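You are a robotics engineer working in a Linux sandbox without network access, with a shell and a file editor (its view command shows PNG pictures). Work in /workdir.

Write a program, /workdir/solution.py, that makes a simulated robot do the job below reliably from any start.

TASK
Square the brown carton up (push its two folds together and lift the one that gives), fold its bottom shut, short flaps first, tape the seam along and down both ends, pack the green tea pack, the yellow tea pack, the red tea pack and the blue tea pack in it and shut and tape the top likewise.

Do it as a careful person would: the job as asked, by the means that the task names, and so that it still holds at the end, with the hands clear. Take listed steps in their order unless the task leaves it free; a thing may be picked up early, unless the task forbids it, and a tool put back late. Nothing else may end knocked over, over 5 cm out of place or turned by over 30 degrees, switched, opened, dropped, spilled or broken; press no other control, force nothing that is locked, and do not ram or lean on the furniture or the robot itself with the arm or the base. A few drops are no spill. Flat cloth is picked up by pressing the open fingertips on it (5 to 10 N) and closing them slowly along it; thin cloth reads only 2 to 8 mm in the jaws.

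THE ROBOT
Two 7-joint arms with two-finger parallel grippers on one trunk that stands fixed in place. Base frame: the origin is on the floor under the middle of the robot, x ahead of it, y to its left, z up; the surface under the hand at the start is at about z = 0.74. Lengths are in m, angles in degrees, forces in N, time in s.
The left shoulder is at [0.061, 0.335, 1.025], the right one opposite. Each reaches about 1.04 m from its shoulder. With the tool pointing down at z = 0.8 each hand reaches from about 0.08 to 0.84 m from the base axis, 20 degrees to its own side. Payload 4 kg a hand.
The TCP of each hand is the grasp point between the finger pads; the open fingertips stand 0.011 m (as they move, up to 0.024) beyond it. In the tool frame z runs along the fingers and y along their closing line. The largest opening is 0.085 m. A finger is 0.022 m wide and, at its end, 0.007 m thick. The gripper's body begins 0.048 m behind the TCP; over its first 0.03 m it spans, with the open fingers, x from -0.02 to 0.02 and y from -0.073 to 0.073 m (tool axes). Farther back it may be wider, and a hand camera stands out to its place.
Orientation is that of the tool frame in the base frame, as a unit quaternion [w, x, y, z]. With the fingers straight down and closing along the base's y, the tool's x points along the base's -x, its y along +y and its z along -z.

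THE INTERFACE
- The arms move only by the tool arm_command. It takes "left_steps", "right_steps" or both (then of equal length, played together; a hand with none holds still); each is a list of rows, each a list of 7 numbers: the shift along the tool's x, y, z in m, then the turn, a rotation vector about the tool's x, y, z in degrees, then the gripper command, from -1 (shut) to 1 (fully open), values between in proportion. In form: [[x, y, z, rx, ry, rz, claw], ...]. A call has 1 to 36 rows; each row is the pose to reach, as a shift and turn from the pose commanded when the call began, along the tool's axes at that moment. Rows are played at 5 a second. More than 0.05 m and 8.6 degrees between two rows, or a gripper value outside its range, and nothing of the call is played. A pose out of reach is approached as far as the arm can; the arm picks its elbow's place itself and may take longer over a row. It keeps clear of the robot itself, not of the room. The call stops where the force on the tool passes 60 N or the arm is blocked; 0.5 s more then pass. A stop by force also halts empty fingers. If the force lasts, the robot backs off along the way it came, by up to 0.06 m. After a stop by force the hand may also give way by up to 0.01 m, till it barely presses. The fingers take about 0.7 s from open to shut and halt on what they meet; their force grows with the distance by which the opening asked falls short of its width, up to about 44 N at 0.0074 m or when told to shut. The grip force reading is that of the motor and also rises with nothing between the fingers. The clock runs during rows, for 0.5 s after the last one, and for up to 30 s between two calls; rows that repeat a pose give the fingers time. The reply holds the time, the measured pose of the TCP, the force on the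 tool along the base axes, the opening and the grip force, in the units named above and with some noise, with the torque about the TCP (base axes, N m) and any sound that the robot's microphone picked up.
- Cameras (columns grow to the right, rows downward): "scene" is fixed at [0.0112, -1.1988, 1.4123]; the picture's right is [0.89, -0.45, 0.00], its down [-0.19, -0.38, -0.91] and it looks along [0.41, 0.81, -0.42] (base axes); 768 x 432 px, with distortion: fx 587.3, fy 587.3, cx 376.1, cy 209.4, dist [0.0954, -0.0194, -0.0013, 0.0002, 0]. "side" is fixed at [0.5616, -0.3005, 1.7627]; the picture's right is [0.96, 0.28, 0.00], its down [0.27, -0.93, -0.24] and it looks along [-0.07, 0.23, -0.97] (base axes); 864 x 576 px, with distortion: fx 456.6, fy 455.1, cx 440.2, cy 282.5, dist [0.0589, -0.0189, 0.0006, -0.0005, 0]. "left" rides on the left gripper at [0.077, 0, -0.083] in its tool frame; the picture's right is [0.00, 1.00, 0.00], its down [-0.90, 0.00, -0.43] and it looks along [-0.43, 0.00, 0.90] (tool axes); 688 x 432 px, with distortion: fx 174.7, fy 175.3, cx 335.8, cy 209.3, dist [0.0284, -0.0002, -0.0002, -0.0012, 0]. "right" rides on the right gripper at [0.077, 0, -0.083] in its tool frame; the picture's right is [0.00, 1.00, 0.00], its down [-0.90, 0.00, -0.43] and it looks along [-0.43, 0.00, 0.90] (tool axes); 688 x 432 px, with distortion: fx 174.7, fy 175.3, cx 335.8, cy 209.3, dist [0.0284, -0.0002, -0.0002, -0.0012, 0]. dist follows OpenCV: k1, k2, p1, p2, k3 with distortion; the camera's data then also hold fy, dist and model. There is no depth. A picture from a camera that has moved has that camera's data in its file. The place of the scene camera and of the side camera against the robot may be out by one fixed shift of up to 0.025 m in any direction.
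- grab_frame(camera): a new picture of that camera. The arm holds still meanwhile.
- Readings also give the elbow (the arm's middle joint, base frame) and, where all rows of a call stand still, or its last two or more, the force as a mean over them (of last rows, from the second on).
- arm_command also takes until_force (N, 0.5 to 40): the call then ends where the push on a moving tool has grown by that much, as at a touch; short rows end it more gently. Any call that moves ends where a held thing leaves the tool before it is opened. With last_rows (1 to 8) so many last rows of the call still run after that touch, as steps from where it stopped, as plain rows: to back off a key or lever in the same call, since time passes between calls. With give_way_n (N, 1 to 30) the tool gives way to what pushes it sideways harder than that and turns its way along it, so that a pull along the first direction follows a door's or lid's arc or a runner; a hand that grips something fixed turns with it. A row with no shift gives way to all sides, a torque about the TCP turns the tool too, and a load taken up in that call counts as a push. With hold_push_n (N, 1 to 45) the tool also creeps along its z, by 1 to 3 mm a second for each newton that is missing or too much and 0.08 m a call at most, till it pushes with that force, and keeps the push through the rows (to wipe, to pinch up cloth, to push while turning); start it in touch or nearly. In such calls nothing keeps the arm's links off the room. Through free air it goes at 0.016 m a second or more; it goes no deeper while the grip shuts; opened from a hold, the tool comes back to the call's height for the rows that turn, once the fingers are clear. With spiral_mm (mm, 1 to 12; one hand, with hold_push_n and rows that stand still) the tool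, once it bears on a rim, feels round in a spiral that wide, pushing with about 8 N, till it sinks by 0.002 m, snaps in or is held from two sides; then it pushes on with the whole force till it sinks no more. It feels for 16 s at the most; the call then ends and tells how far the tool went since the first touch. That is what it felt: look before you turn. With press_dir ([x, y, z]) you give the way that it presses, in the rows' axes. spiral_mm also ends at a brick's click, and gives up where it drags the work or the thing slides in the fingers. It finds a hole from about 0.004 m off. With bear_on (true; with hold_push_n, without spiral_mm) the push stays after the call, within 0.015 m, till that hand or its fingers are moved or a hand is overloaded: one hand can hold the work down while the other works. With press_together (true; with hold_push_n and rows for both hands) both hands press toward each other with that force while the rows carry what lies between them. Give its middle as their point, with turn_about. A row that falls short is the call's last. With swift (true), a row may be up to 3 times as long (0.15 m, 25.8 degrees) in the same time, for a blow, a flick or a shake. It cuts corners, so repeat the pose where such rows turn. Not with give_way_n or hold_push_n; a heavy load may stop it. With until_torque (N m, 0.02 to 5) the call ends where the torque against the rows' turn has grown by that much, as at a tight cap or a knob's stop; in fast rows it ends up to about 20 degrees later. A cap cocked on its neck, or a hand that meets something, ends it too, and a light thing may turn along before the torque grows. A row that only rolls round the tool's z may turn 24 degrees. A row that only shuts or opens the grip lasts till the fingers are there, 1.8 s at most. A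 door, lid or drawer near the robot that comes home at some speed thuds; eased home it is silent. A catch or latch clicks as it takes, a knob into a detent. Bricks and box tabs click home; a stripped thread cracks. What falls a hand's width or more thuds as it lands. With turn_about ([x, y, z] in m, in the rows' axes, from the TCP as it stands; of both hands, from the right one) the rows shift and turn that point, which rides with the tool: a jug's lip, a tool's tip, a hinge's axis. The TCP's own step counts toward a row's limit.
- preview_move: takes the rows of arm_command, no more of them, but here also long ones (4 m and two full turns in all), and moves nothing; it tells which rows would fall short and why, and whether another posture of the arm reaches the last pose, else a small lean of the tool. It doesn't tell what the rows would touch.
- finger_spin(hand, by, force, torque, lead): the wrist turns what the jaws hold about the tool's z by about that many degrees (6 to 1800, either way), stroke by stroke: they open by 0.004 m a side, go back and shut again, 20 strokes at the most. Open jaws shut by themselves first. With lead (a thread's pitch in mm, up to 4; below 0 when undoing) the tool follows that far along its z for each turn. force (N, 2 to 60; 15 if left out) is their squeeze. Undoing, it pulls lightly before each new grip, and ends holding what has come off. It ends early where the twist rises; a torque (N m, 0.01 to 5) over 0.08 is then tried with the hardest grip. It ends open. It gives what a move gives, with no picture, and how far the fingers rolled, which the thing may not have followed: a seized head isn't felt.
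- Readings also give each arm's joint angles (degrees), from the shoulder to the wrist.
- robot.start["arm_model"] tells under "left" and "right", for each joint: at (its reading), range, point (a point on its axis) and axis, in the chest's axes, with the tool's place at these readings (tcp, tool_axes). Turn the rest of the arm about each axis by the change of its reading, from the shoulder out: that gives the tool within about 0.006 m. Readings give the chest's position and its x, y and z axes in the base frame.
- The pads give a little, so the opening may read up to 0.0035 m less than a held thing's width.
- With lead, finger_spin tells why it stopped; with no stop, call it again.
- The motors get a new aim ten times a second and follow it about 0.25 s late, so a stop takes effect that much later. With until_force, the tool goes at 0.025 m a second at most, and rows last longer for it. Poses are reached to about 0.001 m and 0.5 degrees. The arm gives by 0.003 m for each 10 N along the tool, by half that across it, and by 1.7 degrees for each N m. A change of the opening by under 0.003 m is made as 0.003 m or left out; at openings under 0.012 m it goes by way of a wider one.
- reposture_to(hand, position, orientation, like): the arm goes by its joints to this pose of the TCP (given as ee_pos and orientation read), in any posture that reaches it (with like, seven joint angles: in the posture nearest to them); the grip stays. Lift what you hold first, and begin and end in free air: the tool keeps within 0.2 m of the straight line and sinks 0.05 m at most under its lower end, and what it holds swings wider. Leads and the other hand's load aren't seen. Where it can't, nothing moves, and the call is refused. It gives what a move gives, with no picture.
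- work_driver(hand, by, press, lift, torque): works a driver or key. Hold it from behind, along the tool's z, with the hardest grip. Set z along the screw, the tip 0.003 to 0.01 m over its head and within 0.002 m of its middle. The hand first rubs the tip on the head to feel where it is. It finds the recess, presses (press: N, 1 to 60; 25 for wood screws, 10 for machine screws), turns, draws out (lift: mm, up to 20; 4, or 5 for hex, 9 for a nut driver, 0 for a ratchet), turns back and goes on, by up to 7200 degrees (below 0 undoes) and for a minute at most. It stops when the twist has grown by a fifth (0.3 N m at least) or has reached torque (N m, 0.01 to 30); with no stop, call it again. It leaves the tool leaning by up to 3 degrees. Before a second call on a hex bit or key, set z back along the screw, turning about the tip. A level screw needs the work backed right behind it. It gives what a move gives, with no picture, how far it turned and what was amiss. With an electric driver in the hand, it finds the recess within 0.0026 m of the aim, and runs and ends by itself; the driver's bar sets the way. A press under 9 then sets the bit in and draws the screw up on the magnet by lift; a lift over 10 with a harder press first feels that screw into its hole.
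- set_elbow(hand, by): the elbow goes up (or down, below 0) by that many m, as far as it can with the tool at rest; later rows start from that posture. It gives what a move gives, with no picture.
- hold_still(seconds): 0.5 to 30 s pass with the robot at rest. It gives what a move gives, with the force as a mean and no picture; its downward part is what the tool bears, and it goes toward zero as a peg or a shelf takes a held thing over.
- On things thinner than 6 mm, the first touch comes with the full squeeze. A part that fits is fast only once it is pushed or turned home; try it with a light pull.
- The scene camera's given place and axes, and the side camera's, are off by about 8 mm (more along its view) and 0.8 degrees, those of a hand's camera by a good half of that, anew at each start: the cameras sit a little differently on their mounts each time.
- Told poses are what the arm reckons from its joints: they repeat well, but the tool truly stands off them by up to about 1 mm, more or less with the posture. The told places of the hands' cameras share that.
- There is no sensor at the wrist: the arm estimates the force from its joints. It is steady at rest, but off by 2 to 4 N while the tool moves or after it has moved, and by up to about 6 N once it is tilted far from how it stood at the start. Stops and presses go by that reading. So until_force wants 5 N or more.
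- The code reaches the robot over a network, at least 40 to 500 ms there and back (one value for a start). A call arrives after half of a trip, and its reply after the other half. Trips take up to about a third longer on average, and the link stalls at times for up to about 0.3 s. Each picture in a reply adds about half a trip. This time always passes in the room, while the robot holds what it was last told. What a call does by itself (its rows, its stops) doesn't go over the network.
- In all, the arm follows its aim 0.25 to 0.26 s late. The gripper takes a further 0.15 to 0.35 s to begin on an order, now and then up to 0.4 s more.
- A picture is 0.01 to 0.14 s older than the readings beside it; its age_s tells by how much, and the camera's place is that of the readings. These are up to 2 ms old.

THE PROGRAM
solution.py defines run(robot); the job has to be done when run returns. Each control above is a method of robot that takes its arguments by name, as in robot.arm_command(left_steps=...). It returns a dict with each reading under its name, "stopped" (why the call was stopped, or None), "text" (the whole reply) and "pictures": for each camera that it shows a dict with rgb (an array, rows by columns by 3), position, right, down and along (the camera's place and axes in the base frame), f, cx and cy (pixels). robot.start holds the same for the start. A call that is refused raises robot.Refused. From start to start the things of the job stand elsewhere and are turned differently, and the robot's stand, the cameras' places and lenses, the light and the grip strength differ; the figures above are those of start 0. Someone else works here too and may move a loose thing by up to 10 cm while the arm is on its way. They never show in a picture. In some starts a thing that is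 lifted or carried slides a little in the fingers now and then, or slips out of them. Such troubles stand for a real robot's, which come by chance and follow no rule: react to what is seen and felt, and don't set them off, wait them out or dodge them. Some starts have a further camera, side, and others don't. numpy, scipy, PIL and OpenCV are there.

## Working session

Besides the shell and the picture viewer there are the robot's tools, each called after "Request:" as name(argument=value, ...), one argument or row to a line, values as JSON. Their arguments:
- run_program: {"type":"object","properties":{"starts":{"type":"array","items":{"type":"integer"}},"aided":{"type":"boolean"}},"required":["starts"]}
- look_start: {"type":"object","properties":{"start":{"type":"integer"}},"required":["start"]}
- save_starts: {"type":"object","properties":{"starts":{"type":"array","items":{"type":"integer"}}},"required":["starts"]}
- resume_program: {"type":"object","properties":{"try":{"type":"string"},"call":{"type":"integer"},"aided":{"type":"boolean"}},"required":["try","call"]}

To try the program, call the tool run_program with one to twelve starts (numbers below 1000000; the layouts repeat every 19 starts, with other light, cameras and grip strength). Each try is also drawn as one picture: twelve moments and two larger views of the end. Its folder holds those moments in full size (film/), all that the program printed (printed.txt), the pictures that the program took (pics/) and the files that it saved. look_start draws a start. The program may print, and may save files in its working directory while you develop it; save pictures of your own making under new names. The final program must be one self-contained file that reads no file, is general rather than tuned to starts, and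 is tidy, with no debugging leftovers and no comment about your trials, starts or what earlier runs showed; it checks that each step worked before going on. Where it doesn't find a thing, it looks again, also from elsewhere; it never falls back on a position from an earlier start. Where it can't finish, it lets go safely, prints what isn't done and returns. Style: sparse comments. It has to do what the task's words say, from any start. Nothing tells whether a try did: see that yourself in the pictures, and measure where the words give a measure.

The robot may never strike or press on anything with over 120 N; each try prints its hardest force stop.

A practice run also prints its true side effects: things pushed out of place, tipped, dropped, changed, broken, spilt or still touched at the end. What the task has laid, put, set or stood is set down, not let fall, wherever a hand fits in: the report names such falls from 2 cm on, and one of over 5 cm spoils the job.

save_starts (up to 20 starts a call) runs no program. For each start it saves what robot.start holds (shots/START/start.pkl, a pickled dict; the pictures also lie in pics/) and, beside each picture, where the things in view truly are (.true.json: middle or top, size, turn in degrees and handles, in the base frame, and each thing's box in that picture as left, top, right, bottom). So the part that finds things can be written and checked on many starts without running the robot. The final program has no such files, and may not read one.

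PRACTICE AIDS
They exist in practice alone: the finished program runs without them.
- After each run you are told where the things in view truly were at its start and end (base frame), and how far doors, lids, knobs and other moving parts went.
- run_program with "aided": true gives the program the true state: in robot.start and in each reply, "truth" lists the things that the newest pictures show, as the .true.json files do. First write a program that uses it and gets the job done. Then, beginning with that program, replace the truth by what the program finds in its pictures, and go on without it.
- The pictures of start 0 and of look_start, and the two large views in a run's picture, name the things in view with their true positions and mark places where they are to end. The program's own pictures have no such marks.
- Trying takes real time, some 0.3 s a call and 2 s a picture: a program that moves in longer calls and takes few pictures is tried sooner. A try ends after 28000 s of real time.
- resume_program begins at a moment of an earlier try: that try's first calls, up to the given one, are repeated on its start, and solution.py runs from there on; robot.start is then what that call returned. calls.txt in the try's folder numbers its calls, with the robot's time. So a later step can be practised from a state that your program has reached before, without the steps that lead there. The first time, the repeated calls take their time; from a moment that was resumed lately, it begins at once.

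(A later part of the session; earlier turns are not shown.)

```bash
cd /workdir && cat src/base.py src/kin.py src/arms.py src/box.py
```

```text
import dataclasses
import math
import re

import cv2
import numpy as np
from scipy import ndimage, optimize
from scipy.spatial.transform import Rotation as Rot

L, R = "left", "right"
X, Y, Z = np.eye(3)
SIDES = ((L, -1), (R, 1))
TABLE, OPEN = 0.74, 0.085


class Trouble(Exception):
    """A step did not go as planned."""


def vec(*a):
    return np.array(a, float)


def sind(deg):
    return math.sin(math.radians(deg))


def cosd(deg):
    return math.cos(math.radians(deg))


def wrap(deg, period=360):
    return (deg + period / 2) % period - period / 2


def bearing(v):
    return math.degrees(math.atan2(v[1], v[0]))


def unit(v):
    return np.asarray(v, float) / np.linalg.norm(v)


def turn(axis, deg):
    return Rot.from_rotvec(unit(axis) * math.radians(deg)).as_matrix()


def pose(p=(0, 0, 0), rot=None):
    T = np.eye(4)
    T[:3, 3] = p
    if rot is not None:
        T[:3, :3] = rot
    return T


def level(x, y, z, yaw):
    return pose((x, y, z), turn(Z, yaw))


def inv(T):
    return pose(-T[:3, :3].T @ T[:3, 3], T[:3, :3].T)


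def carry(T, pts):
    return np.asarray(pts, float) @ T[:3, :3].T + T[:3, 3]


def shifted(T, d):
    return pose(T[:3, 3] + d, T[:3, :3])


def about(point, axis, deg):
    rot = turn(axis, deg)
    return pose(np.asarray(point, float) - rot @ np.asarray(point, float), rot)


def aim(z, x):
    """Tool axes with the fingers along z and the camera on the side of x."""
    z = unit(z)
    x = unit(np.asarray(x, float) - z * np.dot(x, z))
    return np.column_stack([x, np.cross(z, x), z])


def tool_at(point, rot, local):
    """The pose with these axes that puts its own point `local` on `point`."""
    return pose(np.asarray(point, float) - rot @ np.asarray(local, float), rot)


def rotvec(rot):
    return Rot.from_matrix(rot).as_rotvec()


def apart(A, B):
    return (np.linalg.norm(A[:3, 3] - B[:3, 3]),
            math.degrees(np.linalg.norm(rotvec(A[:3, :3].T @ B[:3, :3]))))


def blend(A, B, t):
    rot = A[:3, :3] @ Rot.from_rotvec(t * rotvec(A[:3, :3].T @ B[:3, :3])).as_matrix()
    return pose(A[:3, 3] * (1 - t) + B[:3, 3] * t, rot)


def skew(a):
    return np.array([[0, -a[2], a[1]], [a[2], 0, -a[0]], [-a[1], a[0], 0]])


class Chain:
    """Kinematics of one arm, from the model that the robot gives."""

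    def __init__(self, model, chest):
        self.zero = np.radians(model["at"])
        self.low, self.high = np.radians(np.array(model["range"])).T
        self.points = carry(chest, model["point"])
        self.axes = np.array([unit(chest[:3, :3] @ a) for a in model["axis"]])
        self.k = np.array([skew(a) for a in self.axes])
        self.kk = self.k @ self.k
        axes = Rot.from_matrix(np.array(model["tool_axes"]).T).as_matrix()
        self.tool = chest @ pose(model["tcp"], axes)

    def forward(self, q):
        d = q - self.zero
        steps = np.eye(3) + np.sin(d)[:, None, None] * self.k + (1 - np.cos(d))[:, None, None] * self.kk
        rot, off = np.eye(3), np.zeros(3)
        points, axes = np.empty((7, 3)), np.empty((7, 3))
        for i in range(7):
            points[i], axes[i] = rot @ self.points[i] + off, rot @ self.axes[i]
            rot = rot @ steps[i]
            off = points[i] - rot @ self.points[i]
        return pose(off, rot) @ self.tool, points, axes

    def solve(self, T, q, rounds=30, free=False):
        """Joints near q that reach T, and how far they miss it."""
        q = np.array(q, float)
        for _ in range(rounds):
            at, points, axes = self.forward(q)
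            err = np.r_[T[:3, 3] - at[:3, 3], 0.3 * rotvec(T[:3, :3] @ at[:3, :3].T)]
            miss = np.linalg.norm(err)
            if miss < 2e-4:
                break
            J = np.vstack([np.cross(axes, at[:3, 3] - points).T, 0.3 * axes.T])
            dq = J.T @ np.linalg.solve(J @ J.T + 4e-4 * np.eye(6), err)
            q = q + dq * min(1, 0.4 / (np.abs(dq).max() + 1e-9))
            if not free:
                q = np.clip(q, self.low, self.high)
        return q, miss

    def margin(self, q):
        """Degrees left to the nearest joint stop; an elbow that is low or near the trunk counts alike."""
        elbow = self.forward(q)[1][3]
        return min(math.degrees(min((q - self.low).min(), (self.high - q).min())),
                   200 * (np.linalg.norm(elbow[:2]) - 0.13), 200 * (elbow[2] - TABLE - 0.2))

    def follow(self, path, q):
        """The joints at the end of a path and the least margin on it, below zero if it falls short."""
        least = 180.0
        for T in path:
            q, miss = self.solve(T, q, 8)
            least = min(least, self.margin(q) if miss < 1e-3 else -1000 * miss)
        return q, least

    def eased(self, T):
        """T with the hand leant toward the shoulder as far as an easy reach needs."""
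        shoulder = self.points[1]
        upper, fore = (np.linalg.norm(self.points[i + 2] - self.points[i]) for i in (1, 3))
        for _ in range(10):
            out = T[:3, 3] - 0.31 * T[:3, 2] - shoulder
            far = np.linalg.norm(out)
            bend = math.degrees(math.acos(np.clip((far ** 2 + fore ** 2 - upper ** 2) / (2 * far * fore), -1, 1)))
            if far < 0.7 and unit(turn(np.cross(Z, out), bend) @ out) @ T[:3, 2] > cosd(103):
                break
            T = pose(T[:3, 3], turn(np.cross(T[:3, 2], T[:3, 3] - shoulder), 5) @ T[:3, :3])
        return T

    def postures(self, T, q):
        """Joint sets that reach T, with the elbow swung round and the wrist both ways."""
        found = []
        out = math.atan2(*(T[:3, 3] - 0.31 * T[:3, 2] - self.points[1])[1::-1]) * self.axes[0][2]
        for seed in (q, [out, 0.6, 0, 1.5, 0, 1, 0], [out, 0.6, 0, 1.5, 1.5, 1, 1.5], [out, 0.6, 0, 1.5, -1.5, 1, -1.5]):
            first, miss = self.solve(T, seed, 40, free=True)
            if miss < 1e-3 and first[3] > 0:
                break
        else:
            return []
        for sense in (1, -1):
            now, way = first, None
            for _ in range(14):
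                now, miss = self.solve(T, now, 4, free=True)
                at, points, axes = self.forward(now)
                if way is not None or sense > 0:
                    upright = now if now[1] > 0 else now * (1, -1, 1, 1, 1, 1, 1) + vec(1, 0, 1, 0, 0, 0, 0) * math.pi
                    for c in (upright, upright * (1, 1, 1, 1, 1, -1, 1) + vec(0, 0, 0, 0, 1, 0, 1) * math.pi):
                        c = (c + math.pi) % (2 * math.pi) - math.pi
                        if miss < 1e-3 and self.margin(c) > 0:
                            found.append(c)
                null = np.linalg.svd(np.vstack([np.cross(axes, at[:3, 3] - points).T, axes.T]))[2][-1]
                way = null * (sense if way is None else np.sign(null @ way))
                now = now + 0.35 * way
        return found


def swing(A, B, extra=0):
    """Poses from A to B; the roll about the fingers takes that many more full turns."""
    tip = np.cross(A[:3, 2], B[:3, 2])
    lean = math.atan2(np.linalg.norm(tip), A[:3, 2] @ B[:3, 2])
    tip = tip / (np.linalg.norm(tip) + 1e-12) * lean
    rest = (Rot.from_rotvec(tip).as_matrix() @ A[:3, :3]).T @ B[:3, :3]
    roll = math.degrees(math.atan2(rest[1, 0], rest[0, 0])) + 360 * extra
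    n = max(1, math.ceil(math.hypot(roll, math.degrees(lean)) / 8.4), math.ceil(apart(A, B)[0] / 0.048))
    return [pose(A[:3, 3] * (1 - t) + B[:3, 3] * t,
                 Rot.from_rotvec(tip * t).as_matrix() @ A[:3, :3] @ turn(Z, roll * t))
            for t in np.arange(1, n + 1) / n]


def stepped(way, shift=0.05, angle=12):
    """The poses of a way after its first, with more put between them."""
    out = []
    for A, B in zip(way, way[1:]):
        d, a = apart(A, B)
        n = max(1, math.ceil(d / shift), math.ceil(a / angle))
        out += [blend(A, B, (k + 1) / n) for k in range(n)]
    return out


def tip(gap):
    """How far the fingertips stand beyond the TCP."""
    return float(np.interp(gap, (0, 0.02, 0.05, 0.075, OPEN), (0.024, 0.0238, 0.0205, 0.0144, 0.011)))


def raised(T, z):
    return shifted(T, max(0, z - T[2, 3]) * Z)


def worth(margin):
    return min(margin, 12 + 0.1 * margin)


class Arms:
    """Moves the hands along poses that are given in the base frame."""

    def __init__(self, robot):
        self.robot, self.last = robot, robot.start
        chest = pose(self.last["chest position"], np.array(self.last["chest axes"]).T)
        self.chain = {h: Chain(self.last["arm_model"][h], chest) for h in (L, R)}
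        self.aim = {h: self.at(h) for h in (L, R)}
        self.opening = {L: OPEN, R: OPEN}
        self.heard = ""

    def at(self, h):
        w, x, y, z = self.last[h + "_orientation"]
        return pose(self.last[h + "_ee_pos"], Rot.from_quat([x, y, z, w]).as_matrix())

    def force(self, h):
        return vec(*self.last[h + "_wrist_force"])

    def gap(self, h):
        return self.last[h + "_finger_gap"]

    def joints(self, h):
        return np.radians(self.last[h + "_joint angles"])

    def above(self, h, T, z):
        return self.chain[h].eased(raised(T, z))

    def wait(self, seconds):
        self.last = self.robot.hold_still(seconds=seconds)

    def row(self, h, T):
        step = inv(self.aim[h]) @ T
        claw = np.clip(2 * self.opening[h] / OPEN - 1, -1, 1)
        return [float(v) for v in (*step[:3, 3], *np.degrees(rotvec(step[:3, :3])), claw)]

    def move(self, ways, speed=0.2, spin=40, **options):
        """Takes the hands together through their poses; true if it ended early at a touch."""
        ways = {h: [self.aim[h]] + (w if isinstance(w, list) else [w]) for h, w in ways.items()}
        rows = []
        for i in range(min(len(w) for w in ways.values()) - 1):
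            far = np.max([apart(w[i], w[i + 1]) for w in ways.values()], 0)
            n = max(1, math.ceil(5 * max(far[0] / speed, far[1] / spin) - 1e-6))
            rows += [{h: blend(w[i], w[i + 1], (k + 1) / n) for h, w in ways.items()} for k in range(n)]
        while rows:
            part = rows[:36]
            steps = {h + "_steps": [self.row(h, r[h]) for r in part] for h in ways}
            self.last = self.robot.arm_command(**steps, **options)
            why, text = self.last["stopped"] or "", self.last["text"]
            self.heard += "".join(re.findall("heard.*", text))
            self.aim.update(part[-1])
            if why or "out of reach" in text:
                self.aim.update({h: self.at(h) for h in ways if why or h + " hand out of reach" in text})
            if "as was asked" in why:
                return True
            if "left the tool" in why:
                # Also told when a push merely ends, so the grip is checked by the steps themselves.
                rows = rows[int(re.search(r"\d+", why).group()):] or rows[-1:]
            elif why or apart_most(self.aim, part[-1]) > 0.01:
                raise Trouble(why or "a pose was out of reach")
            else:
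                rows = rows[36:]
        return False

    def grip(self, gaps):
        self.opening.update(gaps)
        self.move({h: self.aim[h] for h in gaps})

    def posture(self, h, way):
        """A posture that follows the way, not needlessly far from the present one, and its margin."""
        chain, path, now = self.chain[h], way[:1] + stepped(way), self.joints(h)
        best = -1e9, -1e9, now
        for q in chain.postures(way[0], now):
            cost = np.abs(q - now).max() + 5 * (q[5] * now[5] < -0.8)
            if worth(chain.margin(q)) - cost > best[0]:
                margin = chain.follow(path, q)[1]
                best = max(best, (worth(margin) - cost, margin, q), key=lambda b: b[0])
        return best[1:]

    def begin(self, ways, gaps=None, free=TABLE + 0.35):
        """Brings each hand to the start of its way, in a posture that can follow all of it."""
        paths = {}
        for h, way in ways.items():
            options = [swing(self.aim[h], way[0], extra) for extra in (0, 1, -1)]
            margins = [self.chain[h].follow(p + stepped(way), self.joints(h))[1] for p in options]
            paths[h] = options[int(np.argmax(margins))]
            if max(margins) < 7:
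                high = self.above(h, way[0], free)
                margin, q = self.posture(h, [high] + way)
                if margin > max(margins) + 2:
                    self.move({h: self.above(h, self.aim[h], free)})
                    x, y, z, w = Rot.from_matrix(high[:3, :3]).as_quat()
                    self.last = self.robot.reposture_to(hand=h, position=high[:3, 3].tolist(),
                                                        orientation=[w, x, y, z], like=np.degrees(q).tolist())
                    self.aim[h] = self.at(h) if self.last["stopped"] else high
                    paths[h] = swing(self.aim[h], way[0])
        n = max(len(p) for p in paths.values())
        self.opening.update(gaps or {})
        self.move({h: p + p[-1:] * (n - len(p)) for h, p in paths.items()}, 0.249, 42.9)


def apart_most(poses, others):
    """The largest miss between like-named poses, with a degree counted as 3 mm."""
    return max(np.dot(apart(poses[h], T), (1, 0.003)) for h, T in others.items())


LONG, WIDE, CARD = 0.2, 0.14, 0.0035
HALF = (vec(LONG, WIDE) + CARD) / 2
HINGE, FLAP = (0.047, 0.0505), (0.07, 0.072)
LID = HINGE[1] + CARD / 2
PACK = vec(0.07, 0.052, 0.08)
COLOURS = ("green", "yellow", "red", "blue")
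ROLLER = 0.011


@dataclasses.dataclass
class Box:
    """The carton. Its x runs along the long walls, its z toward the end that is worked on."""

    x: float
    y: float
    yaw: float
    wall: float = 2
    flaps: tuple = (0, 0, 0, 0)
    lying: bool = True
    sealed: bool = False

    def but(self, **changes):
        return dataclasses.replace(self, **changes)

    def middle(self):
        if self.lying:
            height = CARD + WIDE / 2 * sind(self.wall)
        else:
            height = LID if self.sealed else HINGE[1] + FLAP[1] - 0.001
        return level(self.x, self.y, TABLE + height, self.yaw)

    def frame(self):
        return self.middle() @ pose(rot=turn(X, 90 * self.lying))


def flap_frame(i, angle):
    """On the hinge of flap i (-x, +x, -y, +y): z runs up the flap, x out of its outer face."""
    return level(0, 0, 0, (180, 0, -90, 90)[i]) @ pose((HALF[i // 2], 0, HINGE[i // 2]), turn(Y, -angle))
```

```bash
cd /workdir && cat src/job.py
```

```text
GUN_GRIP = pose((-0.19, 0.031, 0), turn(Y, -13) @ aim(-Z, X))
WORK_YAW = -98


def leaning(to, deg, camera=1):
    """Fingers down, the hand leaning toward `to`, with its camera on the upper side (1) or under (-1)."""
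    return turn(np.cross(Z, to), deg) @ aim(-Z, -camera * unit(to))


def pushing(i, angle, height, rot, finger, half, along=0.0):
    """The tool pose whose fingertip, of half sizes `half`, holds flap i at that angle."""
    F = flap_frame(i, angle)
    out = CARD / 2 + np.abs(F[:3, 0] @ rot[:, :2]) @ half
    return tool_at(carry(F, (out, along, height)), rot, finger)


def taping(x, z, lean, push=(0, 0)):
    """The tool pose that has the gun's roller at x, z over the seam, pushing with that force."""
    rot = turn(Y, -lean) @ np.column_stack([-Z, X, -Y])
    T = pose((x, 0, z), rot) @ GUN_GRIP
    force, lever = vec(push[0], 0, push[1]), vec(x, 0, z) - T[:3, 3]
    return shifted(T, 0.0008 * force + 0.04 * np.cross(np.cross(lever, force), lever))


class Job:
    def __init__(self, robot):
        self.arms = Arms(robot)
        self.eyes = Eyes(robot, self.arms)
        self.box = self.gun = self.room = None
        self.packs = {}

    def high(self):
        """A height at which the hands pass over the carton."""
        return max(TABLE + 0.2, self.box.middle()[2, 3] + (0.14 if self.box.lying else 0.18))

    def framed(self, h, way):
        """The way with a pose over its start and one over its end."""
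        return [self.arms.above(h, way[0], self.high()), *way, self.arms.above(h, way[-1], self.high())]

    def hover(self, ways, gaps=None):
        self.arms.begin({h: self.framed(h, w) for h, w in ways.items()}, gaps)

    def rise(self, *hands):
        self.arms.move({h: self.arms.above(h, self.arms.aim[h], self.high()) for h in hands or (L, R)})

    def approach(self, plan, gaps):
        """Hovers over the ways that `plan` gives for the carton, till a look finds it still there."""
        for _ in range(4):
            before = self.box
            self.hover(plan(), gaps)
            self.find_box()
            if np.dot(apart(before.middle(), self.box.middle()), (1, 0.003)) < 0.04:
                return plan()
        raise Trouble("the carton does not stay in one place")

    def easiest(self, h, ways):
        margins = []
        for way in ways:
            margins.append(self.arms.posture(h, self.framed(h, way))[0])
            if margins[-1] > 12:
                break
        return ways[int(np.argmax(margins))]

    def park(self, h):
        side = dict(SIDES)[h]
        self.arms.begin({h: [pose((0.42, -0.42 * side, TABLE + 0.32), aim(-Z, X))]})

    def survey(self):
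        views = []
        for x, y, z, spin, ahead, inward in ((0.47, 0.18, 0.35, 0, 0, 0), (0.45, 0.22, 0.3, 80, 0.1, 0.6),
                                             (0.48, 0.3, 0.35, 170, 0.45, 0), (0.44, 0.22, 0.3, 225, 0, 0),
                                             (0.48, 0.14, 0.3, 160, 0.4, 0.2)):
            self.arms.begin({h: [pose((x, -0.15 - s * y, TABLE + z),
                                      aim((ahead, s * inward, -1), turn(Z, -s * spin) @ -X))] for h, s in SIDES})
            views += self.eyes.look(L, R)
        self.learn(views)

    def lay_out(self):
        """Slides the flat carton to where both hands have room at its folds."""
        def plan():
            goal = self.box.but(**self.room.flat_place()).middle()
            return {h: [blend(self.box.middle(), goal, t) @ tool_at((0.12 * s, 0, 0.004), leaning(s * X, 15), (0, 0, 0.016))
                        for t in np.linspace(0, 1, 6)] for h, s in SIDES}
        ways = self.approach(plan, {L: 0.075, R: 0.075})
        self.arms.move({h: shifted(w[0], 0.015 * Z) for h, w in ways.items()})
        self.arms.move({h: [shifted(T, -0.006 * Z) for T in w] for h, w in ways.items()}, 0.05, 20)
        self.rise()

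    def open_up(self):
        """Pushes the folds together and lifts the right one, which gives."""
        def plan():
            C = self.front_wall()
            ways = {L: [], R: []}
            for a, over in ((2, -0.012), (2, 0.022), (5, 0.022), (8, 0.016), (15, 0.01), (22, 0.008), (30, 0.005), (40, 0.004)):
                slide, bulge = 0.13 * (1 - cosd(a)), CARD * sind(a)
                spots = {L: (slide - LONG / 2 - bulge + over, 0, 0.003),
                         R: (slide + LONG / 2 + WIDE * cosd(a) + bulge - over, 0, 0.003 + WIDE * (sind(a) - sind(2)))}
                for h, s in SIDES:
                    ways[h].append(C @ tool_at(spots[h], aim(-Z, -s * X), (0.011, 0, tip(0.075))))
            return ways
        ways = self.approach(plan, {L: 0.075, R: 0.075})
        self.arms.move({h: w[0] for h, w in ways.items()})
        self.arms.move({h: w[1:] for h, w in ways.items()}, 0.05)
        along = self.box.middle()[:3, 0]
        self.arms.move({R: shifted(ways[R][-1], 0.045 * along - 0.028 * Z)}, 0.05)
        self.arms.move({L: shifted(ways[L][-1], -0.012 * along)})
        self.rise()
        self.box = self.box.but(x=self.box.x + 0.03 * along[0], y=self.box.y + 0.03 * along[1], wall=12)

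    def front_wall(self):
        """The middle of the wall on which the carton lies, on the table."""
        return level(self.box.x, self.box.y, TABLE, self.box.yaw) @ pose((-WIDE / 2 * cosd(self.box.wall), 0, 0))

    def square_up(self):
        """Pushes the raised fold on past the square, since the card springs back."""
        def plan():
            C, first = self.front_wall(), self.box.wall
            self.slide = float(np.clip(carry(inv(C), self.room.work_place())[0] + 0.04, 0, 0.16))
            ways = {L: [], R: []}
            for a, off in [(first - 2, 0.016)] + [(a, 0) for a in np.linspace(first, 97, 18)]:
                slide = self.slide * np.interp(a, (max(first, 25), max(first + 1, 85)), (0, 1))
                x = slide - LONG / 2 - CARD * sind(a) + np.interp(a, (15, 50), (0.008, 0.004)) * (not off) - off
                lean = np.interp(a, (30, 90), (0, 50))
                x += min(0.022 * sind(lean) * cosd(a) / sind(a), 0.012)
                ways[L].append(C @ tool_at((x, 0, 0.003 + 0.022 * sind(lean)), leaning(-X, lean), (0.011, 0, tip(0.075))))
                ways[R].append(C @ on_top(slide + off, a, 0.002))
            return ways

        def on_top(slide, a, above):
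            rot = turn(Y, np.interp(a, (95, 125), (20, -3))) @ aim(-Z, Y)
            spot = slide + LONG / 2 + WIDE * cosd(a) - 0.051, 0, 2 * CARD + WIDE * sind(a) + above
            return tool_at(spot, rot, (0, -0.025, tip(0.05)))
        ways = self.approach(plan, {L: 0.075, R: 0.05})
        C = self.front_wall()
        self.arms.move({h: w[0] for h, w in ways.items()})
        self.arms.move({h: w[1:] for h, w in ways.items()}, 0.06)
        self.arms.move({R: C @ on_top(self.slide, 97, -0.004)}, 0.05)
        self.arms.move({L: [shifted(ways[L][-1], C[:3, :3] @ d) for d in (vec(-0.02, 0, 0.02), vec(-0.09, 0, 0.2))]})
        self.arms.move({R: [C @ on_top(self.slide, a, -0.004) for a in np.arange(100, 138, 2.5)]}, 0.05)
        self.arms.wait(8)
        self.arms.move({R: [C @ on_top(self.slide, a, 0) for a in range(130, 84, -5)]}, 0.06)
        x, y, _ = carry(C, (self.slide, 0, 0))
        self.box = self.box.but(x=x, y=y, wall=88)
        self.rise()

    def squeeze(self, frames, half, holds):
        """Both hands' ways that press the walls at +-half along x and follow the frames."""
        ways = {}
        for h, s in SIDES:
            options = []
            for spot, tilt, lean, camera in holds[h]:
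                rot = turn(X, lean) @ leaning(s * X, tilt, camera)
                steps = [(frames[0], 0.035), (frames[0], 0.012)] + [(F, -0.007) for F in frames] + [(frames[-1], 0.025)]
                options.append([F @ tool_at(spot + s * (half + CARD / 2 + out) * X, rot, (0.011 * camera, 0, tip(0.06)))
                                for F, out in steps])
            ways[h] = self.easiest(h, options)
        return ways

    def handle(self, plan, goal):
        ways = self.approach(plan, {L: 0.06, R: 0.06})
        self.arms.move({h: w[:2] for h, w in ways.items()})
        self.arms.move({h: w[2] for h, w in ways.items()}, 0.03)
        self.arms.move({h: w[3:-1] for h, w in ways.items()}, 0.08, 30)
        self.arms.move({h: w[-1] for h, w in ways.items()}, 0.04)
        self.box = goal
        self.rise()

    def roll(self):
        """Rolls the carton a quarter turn away from the robot."""
        x, y, _ = self.room.work_place()
        goal = self.box.but(x=x, y=y, yaw=WORK_YAW, lying=False)
        if not self.box.lying:
            goal = goal.but(yaw=WORK_YAW, lying=True, sealed=True, flaps=(0, 0, 0, 0))

        def plan():
            A, B = self.box.middle(), goal.middle()
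            out, under = B[2, 3] - TABLE, A[2, 3] - TABLE
            frames = [A]
            for a in range(0, 91, 6):
                F = blend(A, B, a / 90) @ pose(rot=turn(X, -a))
                F[2, 3] = TABLE + under * cosd(a) + out * sind(a) + 0.01
                frames.append(F)
            frames.append(shifted(frames[-1], -0.009 * Z))
            spot = vec(0, -0.01, 0.02) if self.box.lying else vec(0, -0.02, 0.01)
            return self.squeeze(frames, HALF[0], dict.fromkeys((L, R), [(spot, 58, 50, 1), (spot, 66, 50, 1), (spot, 58, 35, 1)]))
        self.handle(plan, goal)

    def swivel(self, x, y, yaw):
        """Turns the carton on the table by its long walls."""
        goal = self.box.but(x=x, y=y, yaw=yaw)

        def plan():
            A, B = (b.middle() @ level(0, 0, 0, 90) for b in (self.box, goal))
            lift = 0.005 * (not self.box.sealed) * Z
            frames = [A] + [shifted(blend(A, B, t), lift) for t in np.linspace(0, 1, 12)] + [B]
            return self.squeeze(frames, HALF[1], {L: [(0.015 * Z, 28, -22, 1)], R: [(0.015 * Z, 15, 5, -1)]})
        self.handle(plan, goal)

    def fold(self):
        """Folds the short flaps, then the long ones over them."""
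        arms = self.arms
        low, upright = leaning(-X, 65), aim(-Z, Y)

        def left(a):
            height = np.interp(a, (45, 80), (0.055, 0.028))
            return self.box.middle() @ pushing(0, a, height, low, (0, 0, tip(0)), (0.011, 0.007), 0.008)

        def right(a):
            return self.box.middle() @ pushing(1, a, 0.056, upright, (0, 0.046, tip(OPEN)), (0.011, 0.0035), 0.03)

        def pinch(a, back=0.0):
            turned = flap_frame(2, a) @ inv(flap_frame(2, 0))
            return self.box.middle() @ turned @ tool_at((-0.083, -HALF[1], HINGE[1] + 0.052), low, (0, 0, back))

        def far(a):
            height = np.interp(a, (20, 90), (0.056, 0.036))
            return self.box.middle() @ pushing(3, a, height, upright, (0, 0, tip(OPEN)), (0.011, 0))

        self.approach(lambda: {L: [left(-25), left(80), pinch(0, 0.06), pinch(0), pinch(66)],
                               R: [right(-25), right(90), far(-20), far(88)]}, {L: 0, R: OPEN})
        arms.move({L: left(-25), R: right(-25)})
        angles = [(a, a) for a in range(-15, 46, 10)] + [(a, 45) for a in (55, 65, 75)] + [(80, a) for a in range(50, 91, 10)]
        arms.move({L: [left(a) for a, _ in angles], R: [right(a) for _, a in angles]}, 0.05)
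        arms.move({L: left(80) @ pose((0.005, 0, -0.06))})
        arms.opening[L] = 0.035
        arms.move({L: [pinch(0, 0.065), pinch(0)]}, 0.1)
        arms.grip({L: 0})
        arms.move({L: [pinch(a) for a in (3, 6, 9, 12, *range(18, 67, 6))]})
        over = self.box.middle()[2, 3] + HINGE[1] + FLAP[1] + 0.025
        arms.move({R: [raised(right(90), over), raised(far(-20), over), far(-20)]})
        arms.move({R: [far(a) for a in range(-12, 89, 10)]}, 0.05)
        arms.move({L: [pinch(a) for a in (60, 54, 48)]})
        arms.grip({L: 0.016})
        arms.move({L: pinch(48, 0.06), R: raised(far(88), over)}, 0.08)
        self.box = self.box.but(flaps=(85, 85, 38, 48))
        self.rise()

    def gun_way(self, ready):
        """From where the gun lies to the pose in which it is held ready."""
        grip = self.gun @ GUN_GRIP
        lift = shifted(grip, 0.1 * Z)
        return [grip, lift, pose((0.38, ready[1, 3] - 0.06, TABLE + 0.22), blend(lift, ready, 0.6)[:3, :3]), ready]

    def take_gun(self, use):
        arms = self.arms
        for _ in range(4):
            before, way = self.gun, self.gun_way(use[0])
            back = way[0] @ pose((0, 0, -0.12))
            arms.begin({R: [arms.above(R, back, self.high()), back] + way + use + way[::-1]}, {R: 0.06})
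            arms.move({R: back})
            self.find_gun()
            if np.dot(apart(before, self.gun), (1, 0.003)) < 0.03:
                break
        way = self.gun_way(use[0])
        arms.move({R: [way[0] @ pose((0, 0, -0.05)), way[0]]}, 0.15)
        arms.grip({R: 0})
        arms.move({R: way[1:]})

    def lay_gun(self):
        arms = self.arms
        grip, *way = self.gun_way(arms.aim[R])
        arms.move({R: way[::-1] + [shifted(grip, 0.012 * Z)]})
        arms.move({R: shifted(grip, -0.004 * Z)}, until_force=7)
        arms.grip({R: 0.06})
        arms.move({R: grip @ pose((0, 0, -0.08))})
        self.rise(R)

    def tape(self):
        """Runs one strip up the far wall, along the seam and down the near wall."""
        arms = self.arms
        wall, top = HALF[0] + CARD / 2 + ROLLER, LID + ROLLER
        start = [shifted(taping(0.03, 0.03, 25), -0.13 * Y), shifted(taping(0.06, 0.08, 15), -0.11 * Y),
                 taping(0.1, 0.085, 10), taping(wall + 0.015, 0.075, 8), taping(wall + 0.012, 0, -2)]
        first = [taping(wall, 0, -2, (-7, 0)), taping(wall, top - 0.006, -2, (-7, 0)), taping(0.08, top, -2, (0, -8)),
                 taping(0.0, top, -10, (0, -8))]
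        second = [taping(-0.04, top, 15, (0, -8)), taping(-0.09, top, 48, (0, -8))]
        last = [taping(-wall + ROLLER * (1 - sind(a)), LID + ROLLER * cosd(a), 48, (7 * sind(a), -7 * cosd(a)))
                for a in (0, 30, 60, 90)] + [taping(-wall, 0, 48, (7, 0))]
        cut = [taping(-wall, 0, 25, (5, 0)), taping(-wall - 0.02, 0.005, 28),
               shifted(taping(-wall - 0.02, 0.03, 25), -0.13 * Y), start[0]]

        def seam(way):
            return [self.box.middle() @ level(0, 0, 0, 180) @ T for T in way]

        def hold(z):
            return seam([tool_at((-0.08, 0, LID + z), leaning(-X, 12, -1), (0.011, 0, tip(0.075)))])[0]

        def brace(z, out=0.0):
            return seam([tool_at((0.02, 0.045 + out, LID + z), leaning(Y, 45), (-0.011, 0, tip(0.075)))])[0]

        self.approach(lambda: {L: [hold(0), hold(0.05), brace(0.05, 0.06), brace(0)]}, {L: 0.075})
        arms.move({L: hold(0.06)})
        arms.move({L: hold(-0.012)}, 0.05)
        self.take_gun(seam(start + first + second + last + cut))
        arms.move({R: seam(start)})
        arms.move({R: seam(first)}, 0.04)
        arms.move({L: hold(0.03)}, 0.06)
        arms.move({L: [shifted(hold(0.05), -0.14 * self.box.middle()[:3, 1]), brace(0.05, 0.1)]})
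        arms.move({R: seam(second)}, 0.05, 20)
        arms.move({L: [brace(0.05), brace(0.01)]})
        arms.move({L: brace(-0.012)}, 0.04)
        arms.move({R: seam(last)}, 0.03)
        arms.move({R: seam(cut)}, 0.08, 20)
        self.box = self.box.but(flaps=(90, 90, 90, 90))
        self.rise(L)
        self.lay_gun()

    def to_tape(self):
        self.swivel(*self.room.tape_place())

    def to_roll(self):
        self.swivel(*self.room.work_place()[:2], WORK_YAW)

    def steps(self):
        return [self.survey, self.lay_out, self.open_up, self.square_up, self.roll, self.fold, self.to_tape, self.tape,
                self.to_roll, self.roll, self.roll, self.fold, self.to_tape, self.tape]
```

```bash
cd /workdir && cat dev/wrap.py mk lg py && cat src/cam.py src/eyes.py && cat dev/mock.py
```

```text
# ---------------- development wrapper ----------------
import pickle, base64, builtins, traceback, time, sys
_log = open('log.txt', 'w', buffering=1)
def log(*a, **k):
    builtins.print(*a, **k, file=_log)
np.set_printoptions(precision=4, suppress=True, linewidth=170)

def true_box(truth, guess):
    t = {x["name"]: x for x in truth}
    walls = [x["now"] if "back" not in k else 180 - x["now"] for k, x in t.items() if k.endswith("wall")]
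    if not walls:
        return None
    th = walls[0]
    u, n = vec(cosd(th), sind(th), 0), vec(sind(th), -cosd(th), 0)
    mid = {"front": -0.07 * u - Y * CARD / 2, "back": 0.07 * u + Y * CARD / 2, "left": -0.1 * X - n * CARD / 2, "right": 0.1 * X + n * CARD / 2}
    A, B, ang = [], [], {}
    for k, x in t.items():
        w = k.split()
        if k == "brown carton":
            A.append(mid["front"]); B.append(x["centre"])
        elif k.endswith("wall"):
            A.append(mid[w[2]]); B.append(x["centre"])
        elif k.endswith("flap"):
            A.append(mid[w[2]] + Z * HINGE[w[2] not in (L, R)] * (-1 if w[3] == "top" else 1)); B.append(x["pivot"]); ang[w[2], w[3]] = x["now"]
    A, B = np.array(A), np.array(B)
    if len(A) < 4:
        return None
    rot = Rot.align_vectors(B - B.mean(0), A - A.mean(0))[0].as_matrix()
    T = pose(B.mean(0) - rot @ A.mean(0), rot)
    names = [(s, "top") for s in ("left", "right", "back", "front")] if guess.sealed else [(s, "bottom") for s in ("left", "right", "front", "back")]
    b = guess.but(x=T[0, 3], y=T[1, 3], yaw=guess.yaw + wrap(bearing(T[:3, 0]) - guess.yaw), wall=180 - th if guess.sealed else th, flaps=tuple(ang.get(k, f) for k, f in zip(names, guess.flaps)))
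    b.off = apart(b.frame(), T @ pose(rot=turn(X, 180 * guess.sealed)))
    b.other = [v for k, v in ang.items() if k not in names]
    return b

def say_box(b):
    if b is None:
        return "-"
    s = "%.3f %.3f y%.1f w%.1f f[%s]" % (b.x, b.y, b.yaw, b.wall, " ".join("%.0f" % f for f in b.flaps))
    if hasattr(b, "off"):
        if b.off[0] > 0.002 or b.off[1] > 1.5:
            s += " off %.0fmm %.0fd" % (1000 * b.off[0], b.off[1])
        if any(abs(v - 90 * b.sealed) > 4 for v in b.other):
            s += " other %s" % np.round(b.other)
    return s

class Spy:
    def __init__(self, robot, calls):
        self.robot, self.calls, self.start, self.Refused = robot, calls, dict(robot.start), robot.Refused
        self.truth, self.job, self.shots = [], None, []
    def __getattr__(self, name):
        def call(**k):
            r = getattr(self.robot, name)(**k)
            self.calls += 1
            if self.calls > DEV.get("stop", 9999):
                raise SystemError("stop")
            arms = self.job.arms
            f, where = sys._getframe(1), ""
            while f and not where:
                if f.f_locals.get("self") is self.job and f.f_code.co_name not in ("hover", "rise", "move"):
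                    where = "%s:%d" % (f.f_code.co_name, f.f_lineno - f.f_code.co_firstlineno)
                f = f.f_back
            if name == "grab_frame":
                self.truth += r.get("truth") or []
                p = dict(r["pictures"][k["camera"]], truth=r.get("truth"), cam=k["camera"], step=self.step,
                         joints={h: arms.joints(h) for h in (L, R)}, hands={h: arms.at(h) for h in (L, R)}, gaps={h: arms.gap(h) for h in (L, R)},
                         guess=self.job.box and dataclasses.asdict(self.job.box), gun=self.job.gun, mount=self.job.eyes.mount.get(k["camera"]))
                pickle.dump(p, open("v%03d.pkl" % self.calls, "wb"))
                return r
            s = "%d [%.0f] %s" % (self.calls, r["clock"], where + ("" if name == "arm_command" else " " + name))
            for h in (L, R):
                if h + "_steps" in k or k.get("hand") == h or name == "hold_still":
                    e = ""
                    if h + "_steps" in k:
                        e = 1000 * (np.array(r[h + "_ee_pos"]) - carry(arms.aim[h], k[h + "_steps"][-1][:3]))
                        e = "e%d,%d,%d " % tuple(e.round()) if np.abs(e).max() > 1.5 else ""
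                    s += " %s:%sF%d,%d,%d g%.1f" % (h[0].upper(), e, *np.round(r[h + "_wrist_force"]), 1000 * r[h + "_finger_gap"])
                    m = arms.chain[h].margin(np.radians(r[h + "_joint angles"]))
                    s += " m%d" % m if m < 6 else ""
            if r.get("truth") and self.job.box:
                s += " | " + say_box(true_box(r["truth"], self.job.box))
            for l in r["text"].split("\n"):
                if not l.startswith(("left_", "right_", "chest", "clock", "stops so")) and "allow a turn" not in l and l.strip():
                    s += " >" + l[:130]
            log(s)
            return r
        return call

class TrueRoom:
    def __init__(s, edge, packs): s.edge, s.packs = edge, packs
    def flat_place(s): return dict(x=max(0.41, s.edge + 0.14), y=s.packs - 0.22, yaw=-95)
    def work_place(s): return vec(max(0.43, s.edge + 0.12), s.packs - 0.25, TABLE)
    def tape_place(s):
        x, y = max(s.edge + 0.13, 0.39), min(s.packs - 0.15, -0.2)
        return x, y, bearing((x - 0.057, y + 0.335)) + np.interp(math.hypot(x - .057, y + .335), (.33, .52), (9, -10)) - 180

def true_gun(truth):
    for t in truth:
        if t["name"].endswith("tape gun"):
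            return level(*t["centre"][:2], 0.769, t["yaw"]) @ pose((0.141, -0.049, 0))

class Aided(Job):
    def learn(self, views):
        spy = self.arms.robot
        self.box = true_box(spy.truth, Box(0, 0, -90))
        self.gun = true_gun(spy.truth)
        self.room = TrueRoom(DEV["edge"], min(t["centre"][1] for t in spy.truth if t["name"].endswith("tea pack")) - 0.04)
        log("room", vars(self.room), "gun", self.gun[:3, 3])
    def find_box(self):
        spy = self.arms.robot
        spy.truth = []
        self.eyes.look(L, R)
        self.box = (true_box(spy.truth, self.box) or self.box).but()
    def find_gun(self):
        spy = self.arms.robot
        spy.truth = []
        self.eyes.look(R)
        g = true_gun(spy.truth)
        self.gun = self.gun if g is None else g

def freeze(job):
    d = {k: v for k, v in vars(job).items() if k not in ("arms", "eyes", "box", "room")}
    return dict(d=d, box=job.box and dataclasses.asdict(job.box), room=job.room and (type(job.room).__name__, vars(job.room)),
                aim=job.arms.aim, opening=job.arms.opening, eyes={k: v for k, v in vars(job.eyes).items() if k not in ("arms", "robot")},
                model=job.arms.robot.start["arm_model"], calls=job.arms.robot.calls)

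def run(robot):
    state = pickle.loads(base64.b64decode(DEV["state"])) if DEV.get("state") else None
    spy = Spy(robot, state["calls"] if state else 0)
    if state:
        spy.start["arm_model"] = state["model"]
    job = spy.job = (Aided if DEV.get("aid") else Job)(spy)
    if state:
        vars(job).update(state["d"]); vars(job.eyes).update(state["eyes"])
        job.box, job.arms.aim, job.arms.opening = Box(**state["box"]), state["aim"], state["opening"]
        job.room = object.__new__(globals()[state["room"][0]]); vars(job.room).update(state["room"][1])
    steps = job.steps()
    if DEV.get("fine"):
        whole = job.arms.move
        def move(ways, speed=0.2, *a, **k):
            if speed > DEV["fine"] or not all(isinstance(w, list) for w in ways.values()):
                return whole(ways, speed, *a, **k)
            for i in range(min(map(len, ways.values()))):
                whole({h: w[i] for h, w in ways.items()}, speed, *a, **k)
        job.arms.move = move
    for i in range(DEV.get("first", 0), min(len(steps), DEV.get("last", 99) + 1)):
        pickle.dump(freeze(job), open("state%02d.pkl" % i, "wb"))
        spy.step = "%d %s" % (i, steps[i].__name__)
        log("==", spy.step, "cpu %.0f" % time.process_time())
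        try:
            steps[i]()
        except Exception:
            log(traceback.format_exc()[-900:])
            break
#!/usr/bin/env python3
"""./mk [aid=1] [edge=.3] [last=N] [run=NNN first=N]   or   ./mk final"""
import sys,glob,base64,pickle,py_compile,os
os.chdir('/workdir')
parts=[p for p in ['base','kin','arms','box','cam','eyes','see','room','job'] if os.path.exists(f'src/{p}.py')]
src=''.join(open(f'src/{p}.py').read() for p in parts)
if sys.argv[1:]!=['final']:
    dev={k:(v if k=='run' else eval(v)) for k,v in (a.split('=') for a in sys.argv[1:])}
    if 'run' in dev:
        d=glob.glob(f"runs/{int(dev['run']):03d}_*")[0]; raw=open(f"{d}/state{dev['first']:02d}.pkl",'rb').read()
        dev['state']=base64.b64encode(raw).decode(); print('resume',d,'call',pickle.loads(raw)['calls'])
    src+=open('dev/wrap.py').read()+f'\nDEV = {dev!r}\n'
open('solution.py','w').write(src); py_compile.compile('solution.py',doraise=True)
#!/bin/bash
# ./lg [run] [from-pattern] [to-pattern]
cd /workdir; if [ -n "$1" ] && [ "$1" != . ]; then d=$(ls -d runs/$(printf %03d $1)_*); else d=$(ls -d runs/* | sort -V | tail -1); fi; ln -sfn /workdir/$d last; echo $d
sed -n "/${2:-.}/,/${3:-zzzz}/p" $d/log.txt | cut -c1-${W:-190}
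#!/bin/bash
cd /workdir; PYTHONPATH=$PYTHONPATH:/workdir exec python3 "$@"


class View:
    """One picture with its camera."""

    def __init__(self, pic):
        self.rgb = np.asarray(pic["rgb"], np.uint8)
        axes = np.column_stack([pic["right"], pic["down"], pic["along"]])
        self.T = pose(pic["position"], Rot.from_matrix(axes).as_matrix())
        self.f = vec(pic["f"], pic.get("fy", pic["f"]))
        self.c = vec(pic["cx"], pic["cy"])
        self.dist = np.array(pic.get("dist", np.zeros(5)), float)

    def pixels(self, pts):
        q = (np.asarray(pts, float) - self.T[:3, 3]) @ self.T[:3, :3]
        depth = np.maximum(q[..., 2], 1e-4)
        x, y = q[..., 0] / depth, q[..., 1] / depth
        k1, k2, p1, p2, k3 = self.dist
        rr = np.minimum(x * x + y * y, 1.3 * np.sum((self.c / self.f) ** 2))
        grow = 1 + rr * (k1 + rr * (k2 + rr * k3))
        u = x * grow + 2 * p1 * x * y + p2 * (rr + 2 * x * x)
        v = y * grow + p1 * (rr + 2 * y * y) + 2 * p2 * x * y
        out = np.stack([u, v], -1) * self.f + self.c
        out[(q[..., 2] < 0.005) | (x * x + y * y > rr)] = -1000
        return out

    def rays(self, px):
        K = np.array([[self.f[0], 0, self.c[0]], [0, self.f[1], self.c[1]], [0, 0, 1]])
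        xy = cv2.undistortPoints(np.asarray(px, float).reshape(-1, 1, 2), K, self.dist)[:, 0]
        return np.column_stack([xy, np.ones(len(xy))]) @ self.T[:3, :3].T

    def on_level(self, px, z):
        rays = self.rays(px)
        return self.T[:3, 3] + rays * ((z - self.T[2, 3]) / rays[:, 2:])

    def sample(self, pts, image=None):
        px = self.pixels(pts).astype(np.float32)
        return cv2.remap(self.rgb if image is None else image, px[..., 0], px[..., 1], cv2.INTER_LINEAR)


class Eyes:
    """The two hand cameras."""

    def __init__(self, robot, arms):
        self.robot, self.arms = robot, arms
        self.mount = {L: np.eye(4), R: np.eye(4)}

    def look(self, *hands):
        views = []
        for h in hands:
            view = View(self.robot.grab_frame(camera=h)["pictures"][h])
            view.hand, view.T = h, view.T @ self.mount[h]
            views.append(view)
        return views
"""Kinematic dry run of the job."""
import sys
from lib import *
for _f in ['arms','box','job']:
    exec(compile(open(f'/workdir/src/{_f}.py').read(),_f,'exec'))
class Mock:
    def __init__(s):
        s.q=dict(Q0); s.t=0; s.reset(); s.start=dict(_d0); s.start.update(s.reply())
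    def reset(s): s.m={L:99,R:99}; s.c=s.g=s.leaf=9; s.notes=[]; s.st={L:0,R:0}
    def reply(s,text=''):
        r={'stopped':None,'text':text,'clock':s.t}
        for h in (L,R):
            T=CH[h].forward(s.q[h])[0]; x,y,z,w=Rot.from_matrix(T[:3,:3]).as_quat()
            r.update({h+'_ee_pos':T[:3,3],h+'_orientation':[w,x,y,z],h+'_joint angles':np.degrees(s.q[h]),h+'_wrist_force':[0,0,0],h+'_finger_gap':0.02})
        return r
    def arm_command(s,**k):
        hs=[h for h in (L,R) if h+'_steps' in k]; base={h:s.job.arms.aim[h] for h in hs}
        for i in range(len(k[hs[0]+'_steps'])):
            for h in hs:
                r=k[h+'_steps'][i]; T=base[h]@pose(r[:3],Rot.from_rotvec(np.radians(r[3:6])).as_matrix())
                s.q[h],miss=CH[h].solve(T,s.q[h],12); s.m[h]=min(s.m[h],CH[h].margin(s.q[h]) if miss<1e-3 else -1000*miss); s.st[h]=max(s.st[h],stretch(h,T))
            s.c=min(s.c,gapof(balls(L,s.q[L])[6:],balls(R,s.q[R])[6:])); s.t+=0.2
            if s.job.arms.opening[R]==0:
                G=put(CH[R].forward(s.q[R])[0]@inv(GUN_GRIP),GUN); s.g=min(s.g,gapof(G,balls(L,s.q[L])))
                s.leaf=min(s.leaf,((s.job.room.edge+0.41-G[:,0])*cosd(26)+(G[:,2]-.74)*sind(26)-G[:,3]+9*(G[:,1]<s.job.room.packs-0.46)).min())
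            for h in hs:
                G=balls(h,s.q[h]); s.leaf=min(s.leaf,((s.job.room.edge+0.41-G[:,0])*cosd(26)+(G[:,2]-.74)*sind(26)-G[:,3]).min())
        s.t+=0.8
        return s.reply()
    def hold_still(s,seconds): s.t+=seconds; return s.reply()
    def reposture_to(s,hand,like,**k):
        s.notes.append(f'RE{hand[0]}{np.abs(np.degrees(s.q[hand])-like).max():.0f}'+'F'*int(like[5]*s.q[hand][5]<0)); s.q[hand]=np.radians(like); s.t+=5; return s.reply()
_d0=load('/workdir/shots/0/start.pkl')
def apart_most(a,b): return 0
class Eyes:
    def __init__(s,*a): pass
    def look(s,*h): return []
class Room:
    def __init__(s,edge,packs): s.edge,s.packs=edge,packs
    def flat_place(s): return dict(x=max(0.41,s.edge+0.14),y=s.packs-0.22,yaw=-93)
    def work_place(s): return vec(max(0.43,s.edge+0.12),s.packs-0.25,TABLE)
    def tape_place(s):
        x,y=max(s.edge+0.13,0.39),min(s.packs-0.15,-0.2)
        return x,y,bearing((x-0.057,y+0.335))+np.interp(math.hypot(x-.057,y+.335),(.33,.52),(9,-10))-180
_begin=Arms.begin
def begin(self,ways,*a,**k):
    if os.environ.get('V'):
        for h,w in ways.items():
            if len(w)>1:
                m,q=self.posture(h,w[1:]); qs=track(h,w[1:2]+stepped(w[1:]),q)
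                j='-' if qs is None else np.unravel_index(np.argmin(np.minimum(CH[h].high-np.array(qs),np.array(qs)-CH[h].low)),(len(qs),7))
                self.robot.notes.append('%s[%d j%s@%s %d %d]'%(h[0],max(m,-99),qs and j[1]+1,qs and '%d/%d'%(j[0],len(qs)),max(-99,self.posture(h,w)[0]),max(-99,self.posture(h,w+[raised(w[-1],w[0][2,3])])[0])))
    return _begin(self,ways,*a,**k)
Arms.begin=begin
def dry(edge,packs,gun):
    m=Mock(); j=m.job=Job(m); j.room=Room(edge,packs); j.box=Box(edge+0.17,packs-0.24,-80); j.gun=level(*gun[:2],0.769,gun[2])@pose((0.141,-0.049,0))
    j.learn=j.find_box=j.find_gun=lambda *a,**k:None
    print('layout',edge,packs,gun)
    for f in j.steps():
        m.reset(); f()
        print('  %-9s t %3d margin %3d %3d stretch %.2f %.2f clear %.3f'%(f.__name__,m.t,m.m[L],m.m[R],m.st[L],m.st[R],m.c),'gun %.3f leaf %.3f'%(m.g,m.leaf),*m.notes)
LAY={16:(0.21,0.03,(0.45,-0.52,7)),9:(0.37,0.04,(0.66,-0.5,3)),14:(0.3,-0.12,(0.53,-0.66,15)),1:(0.37,-0.05,(0.68,-0.58,-5))}
if __name__=='__main__':
    for k in sys.argv[1:]: dry(*LAY[int(k)])
```

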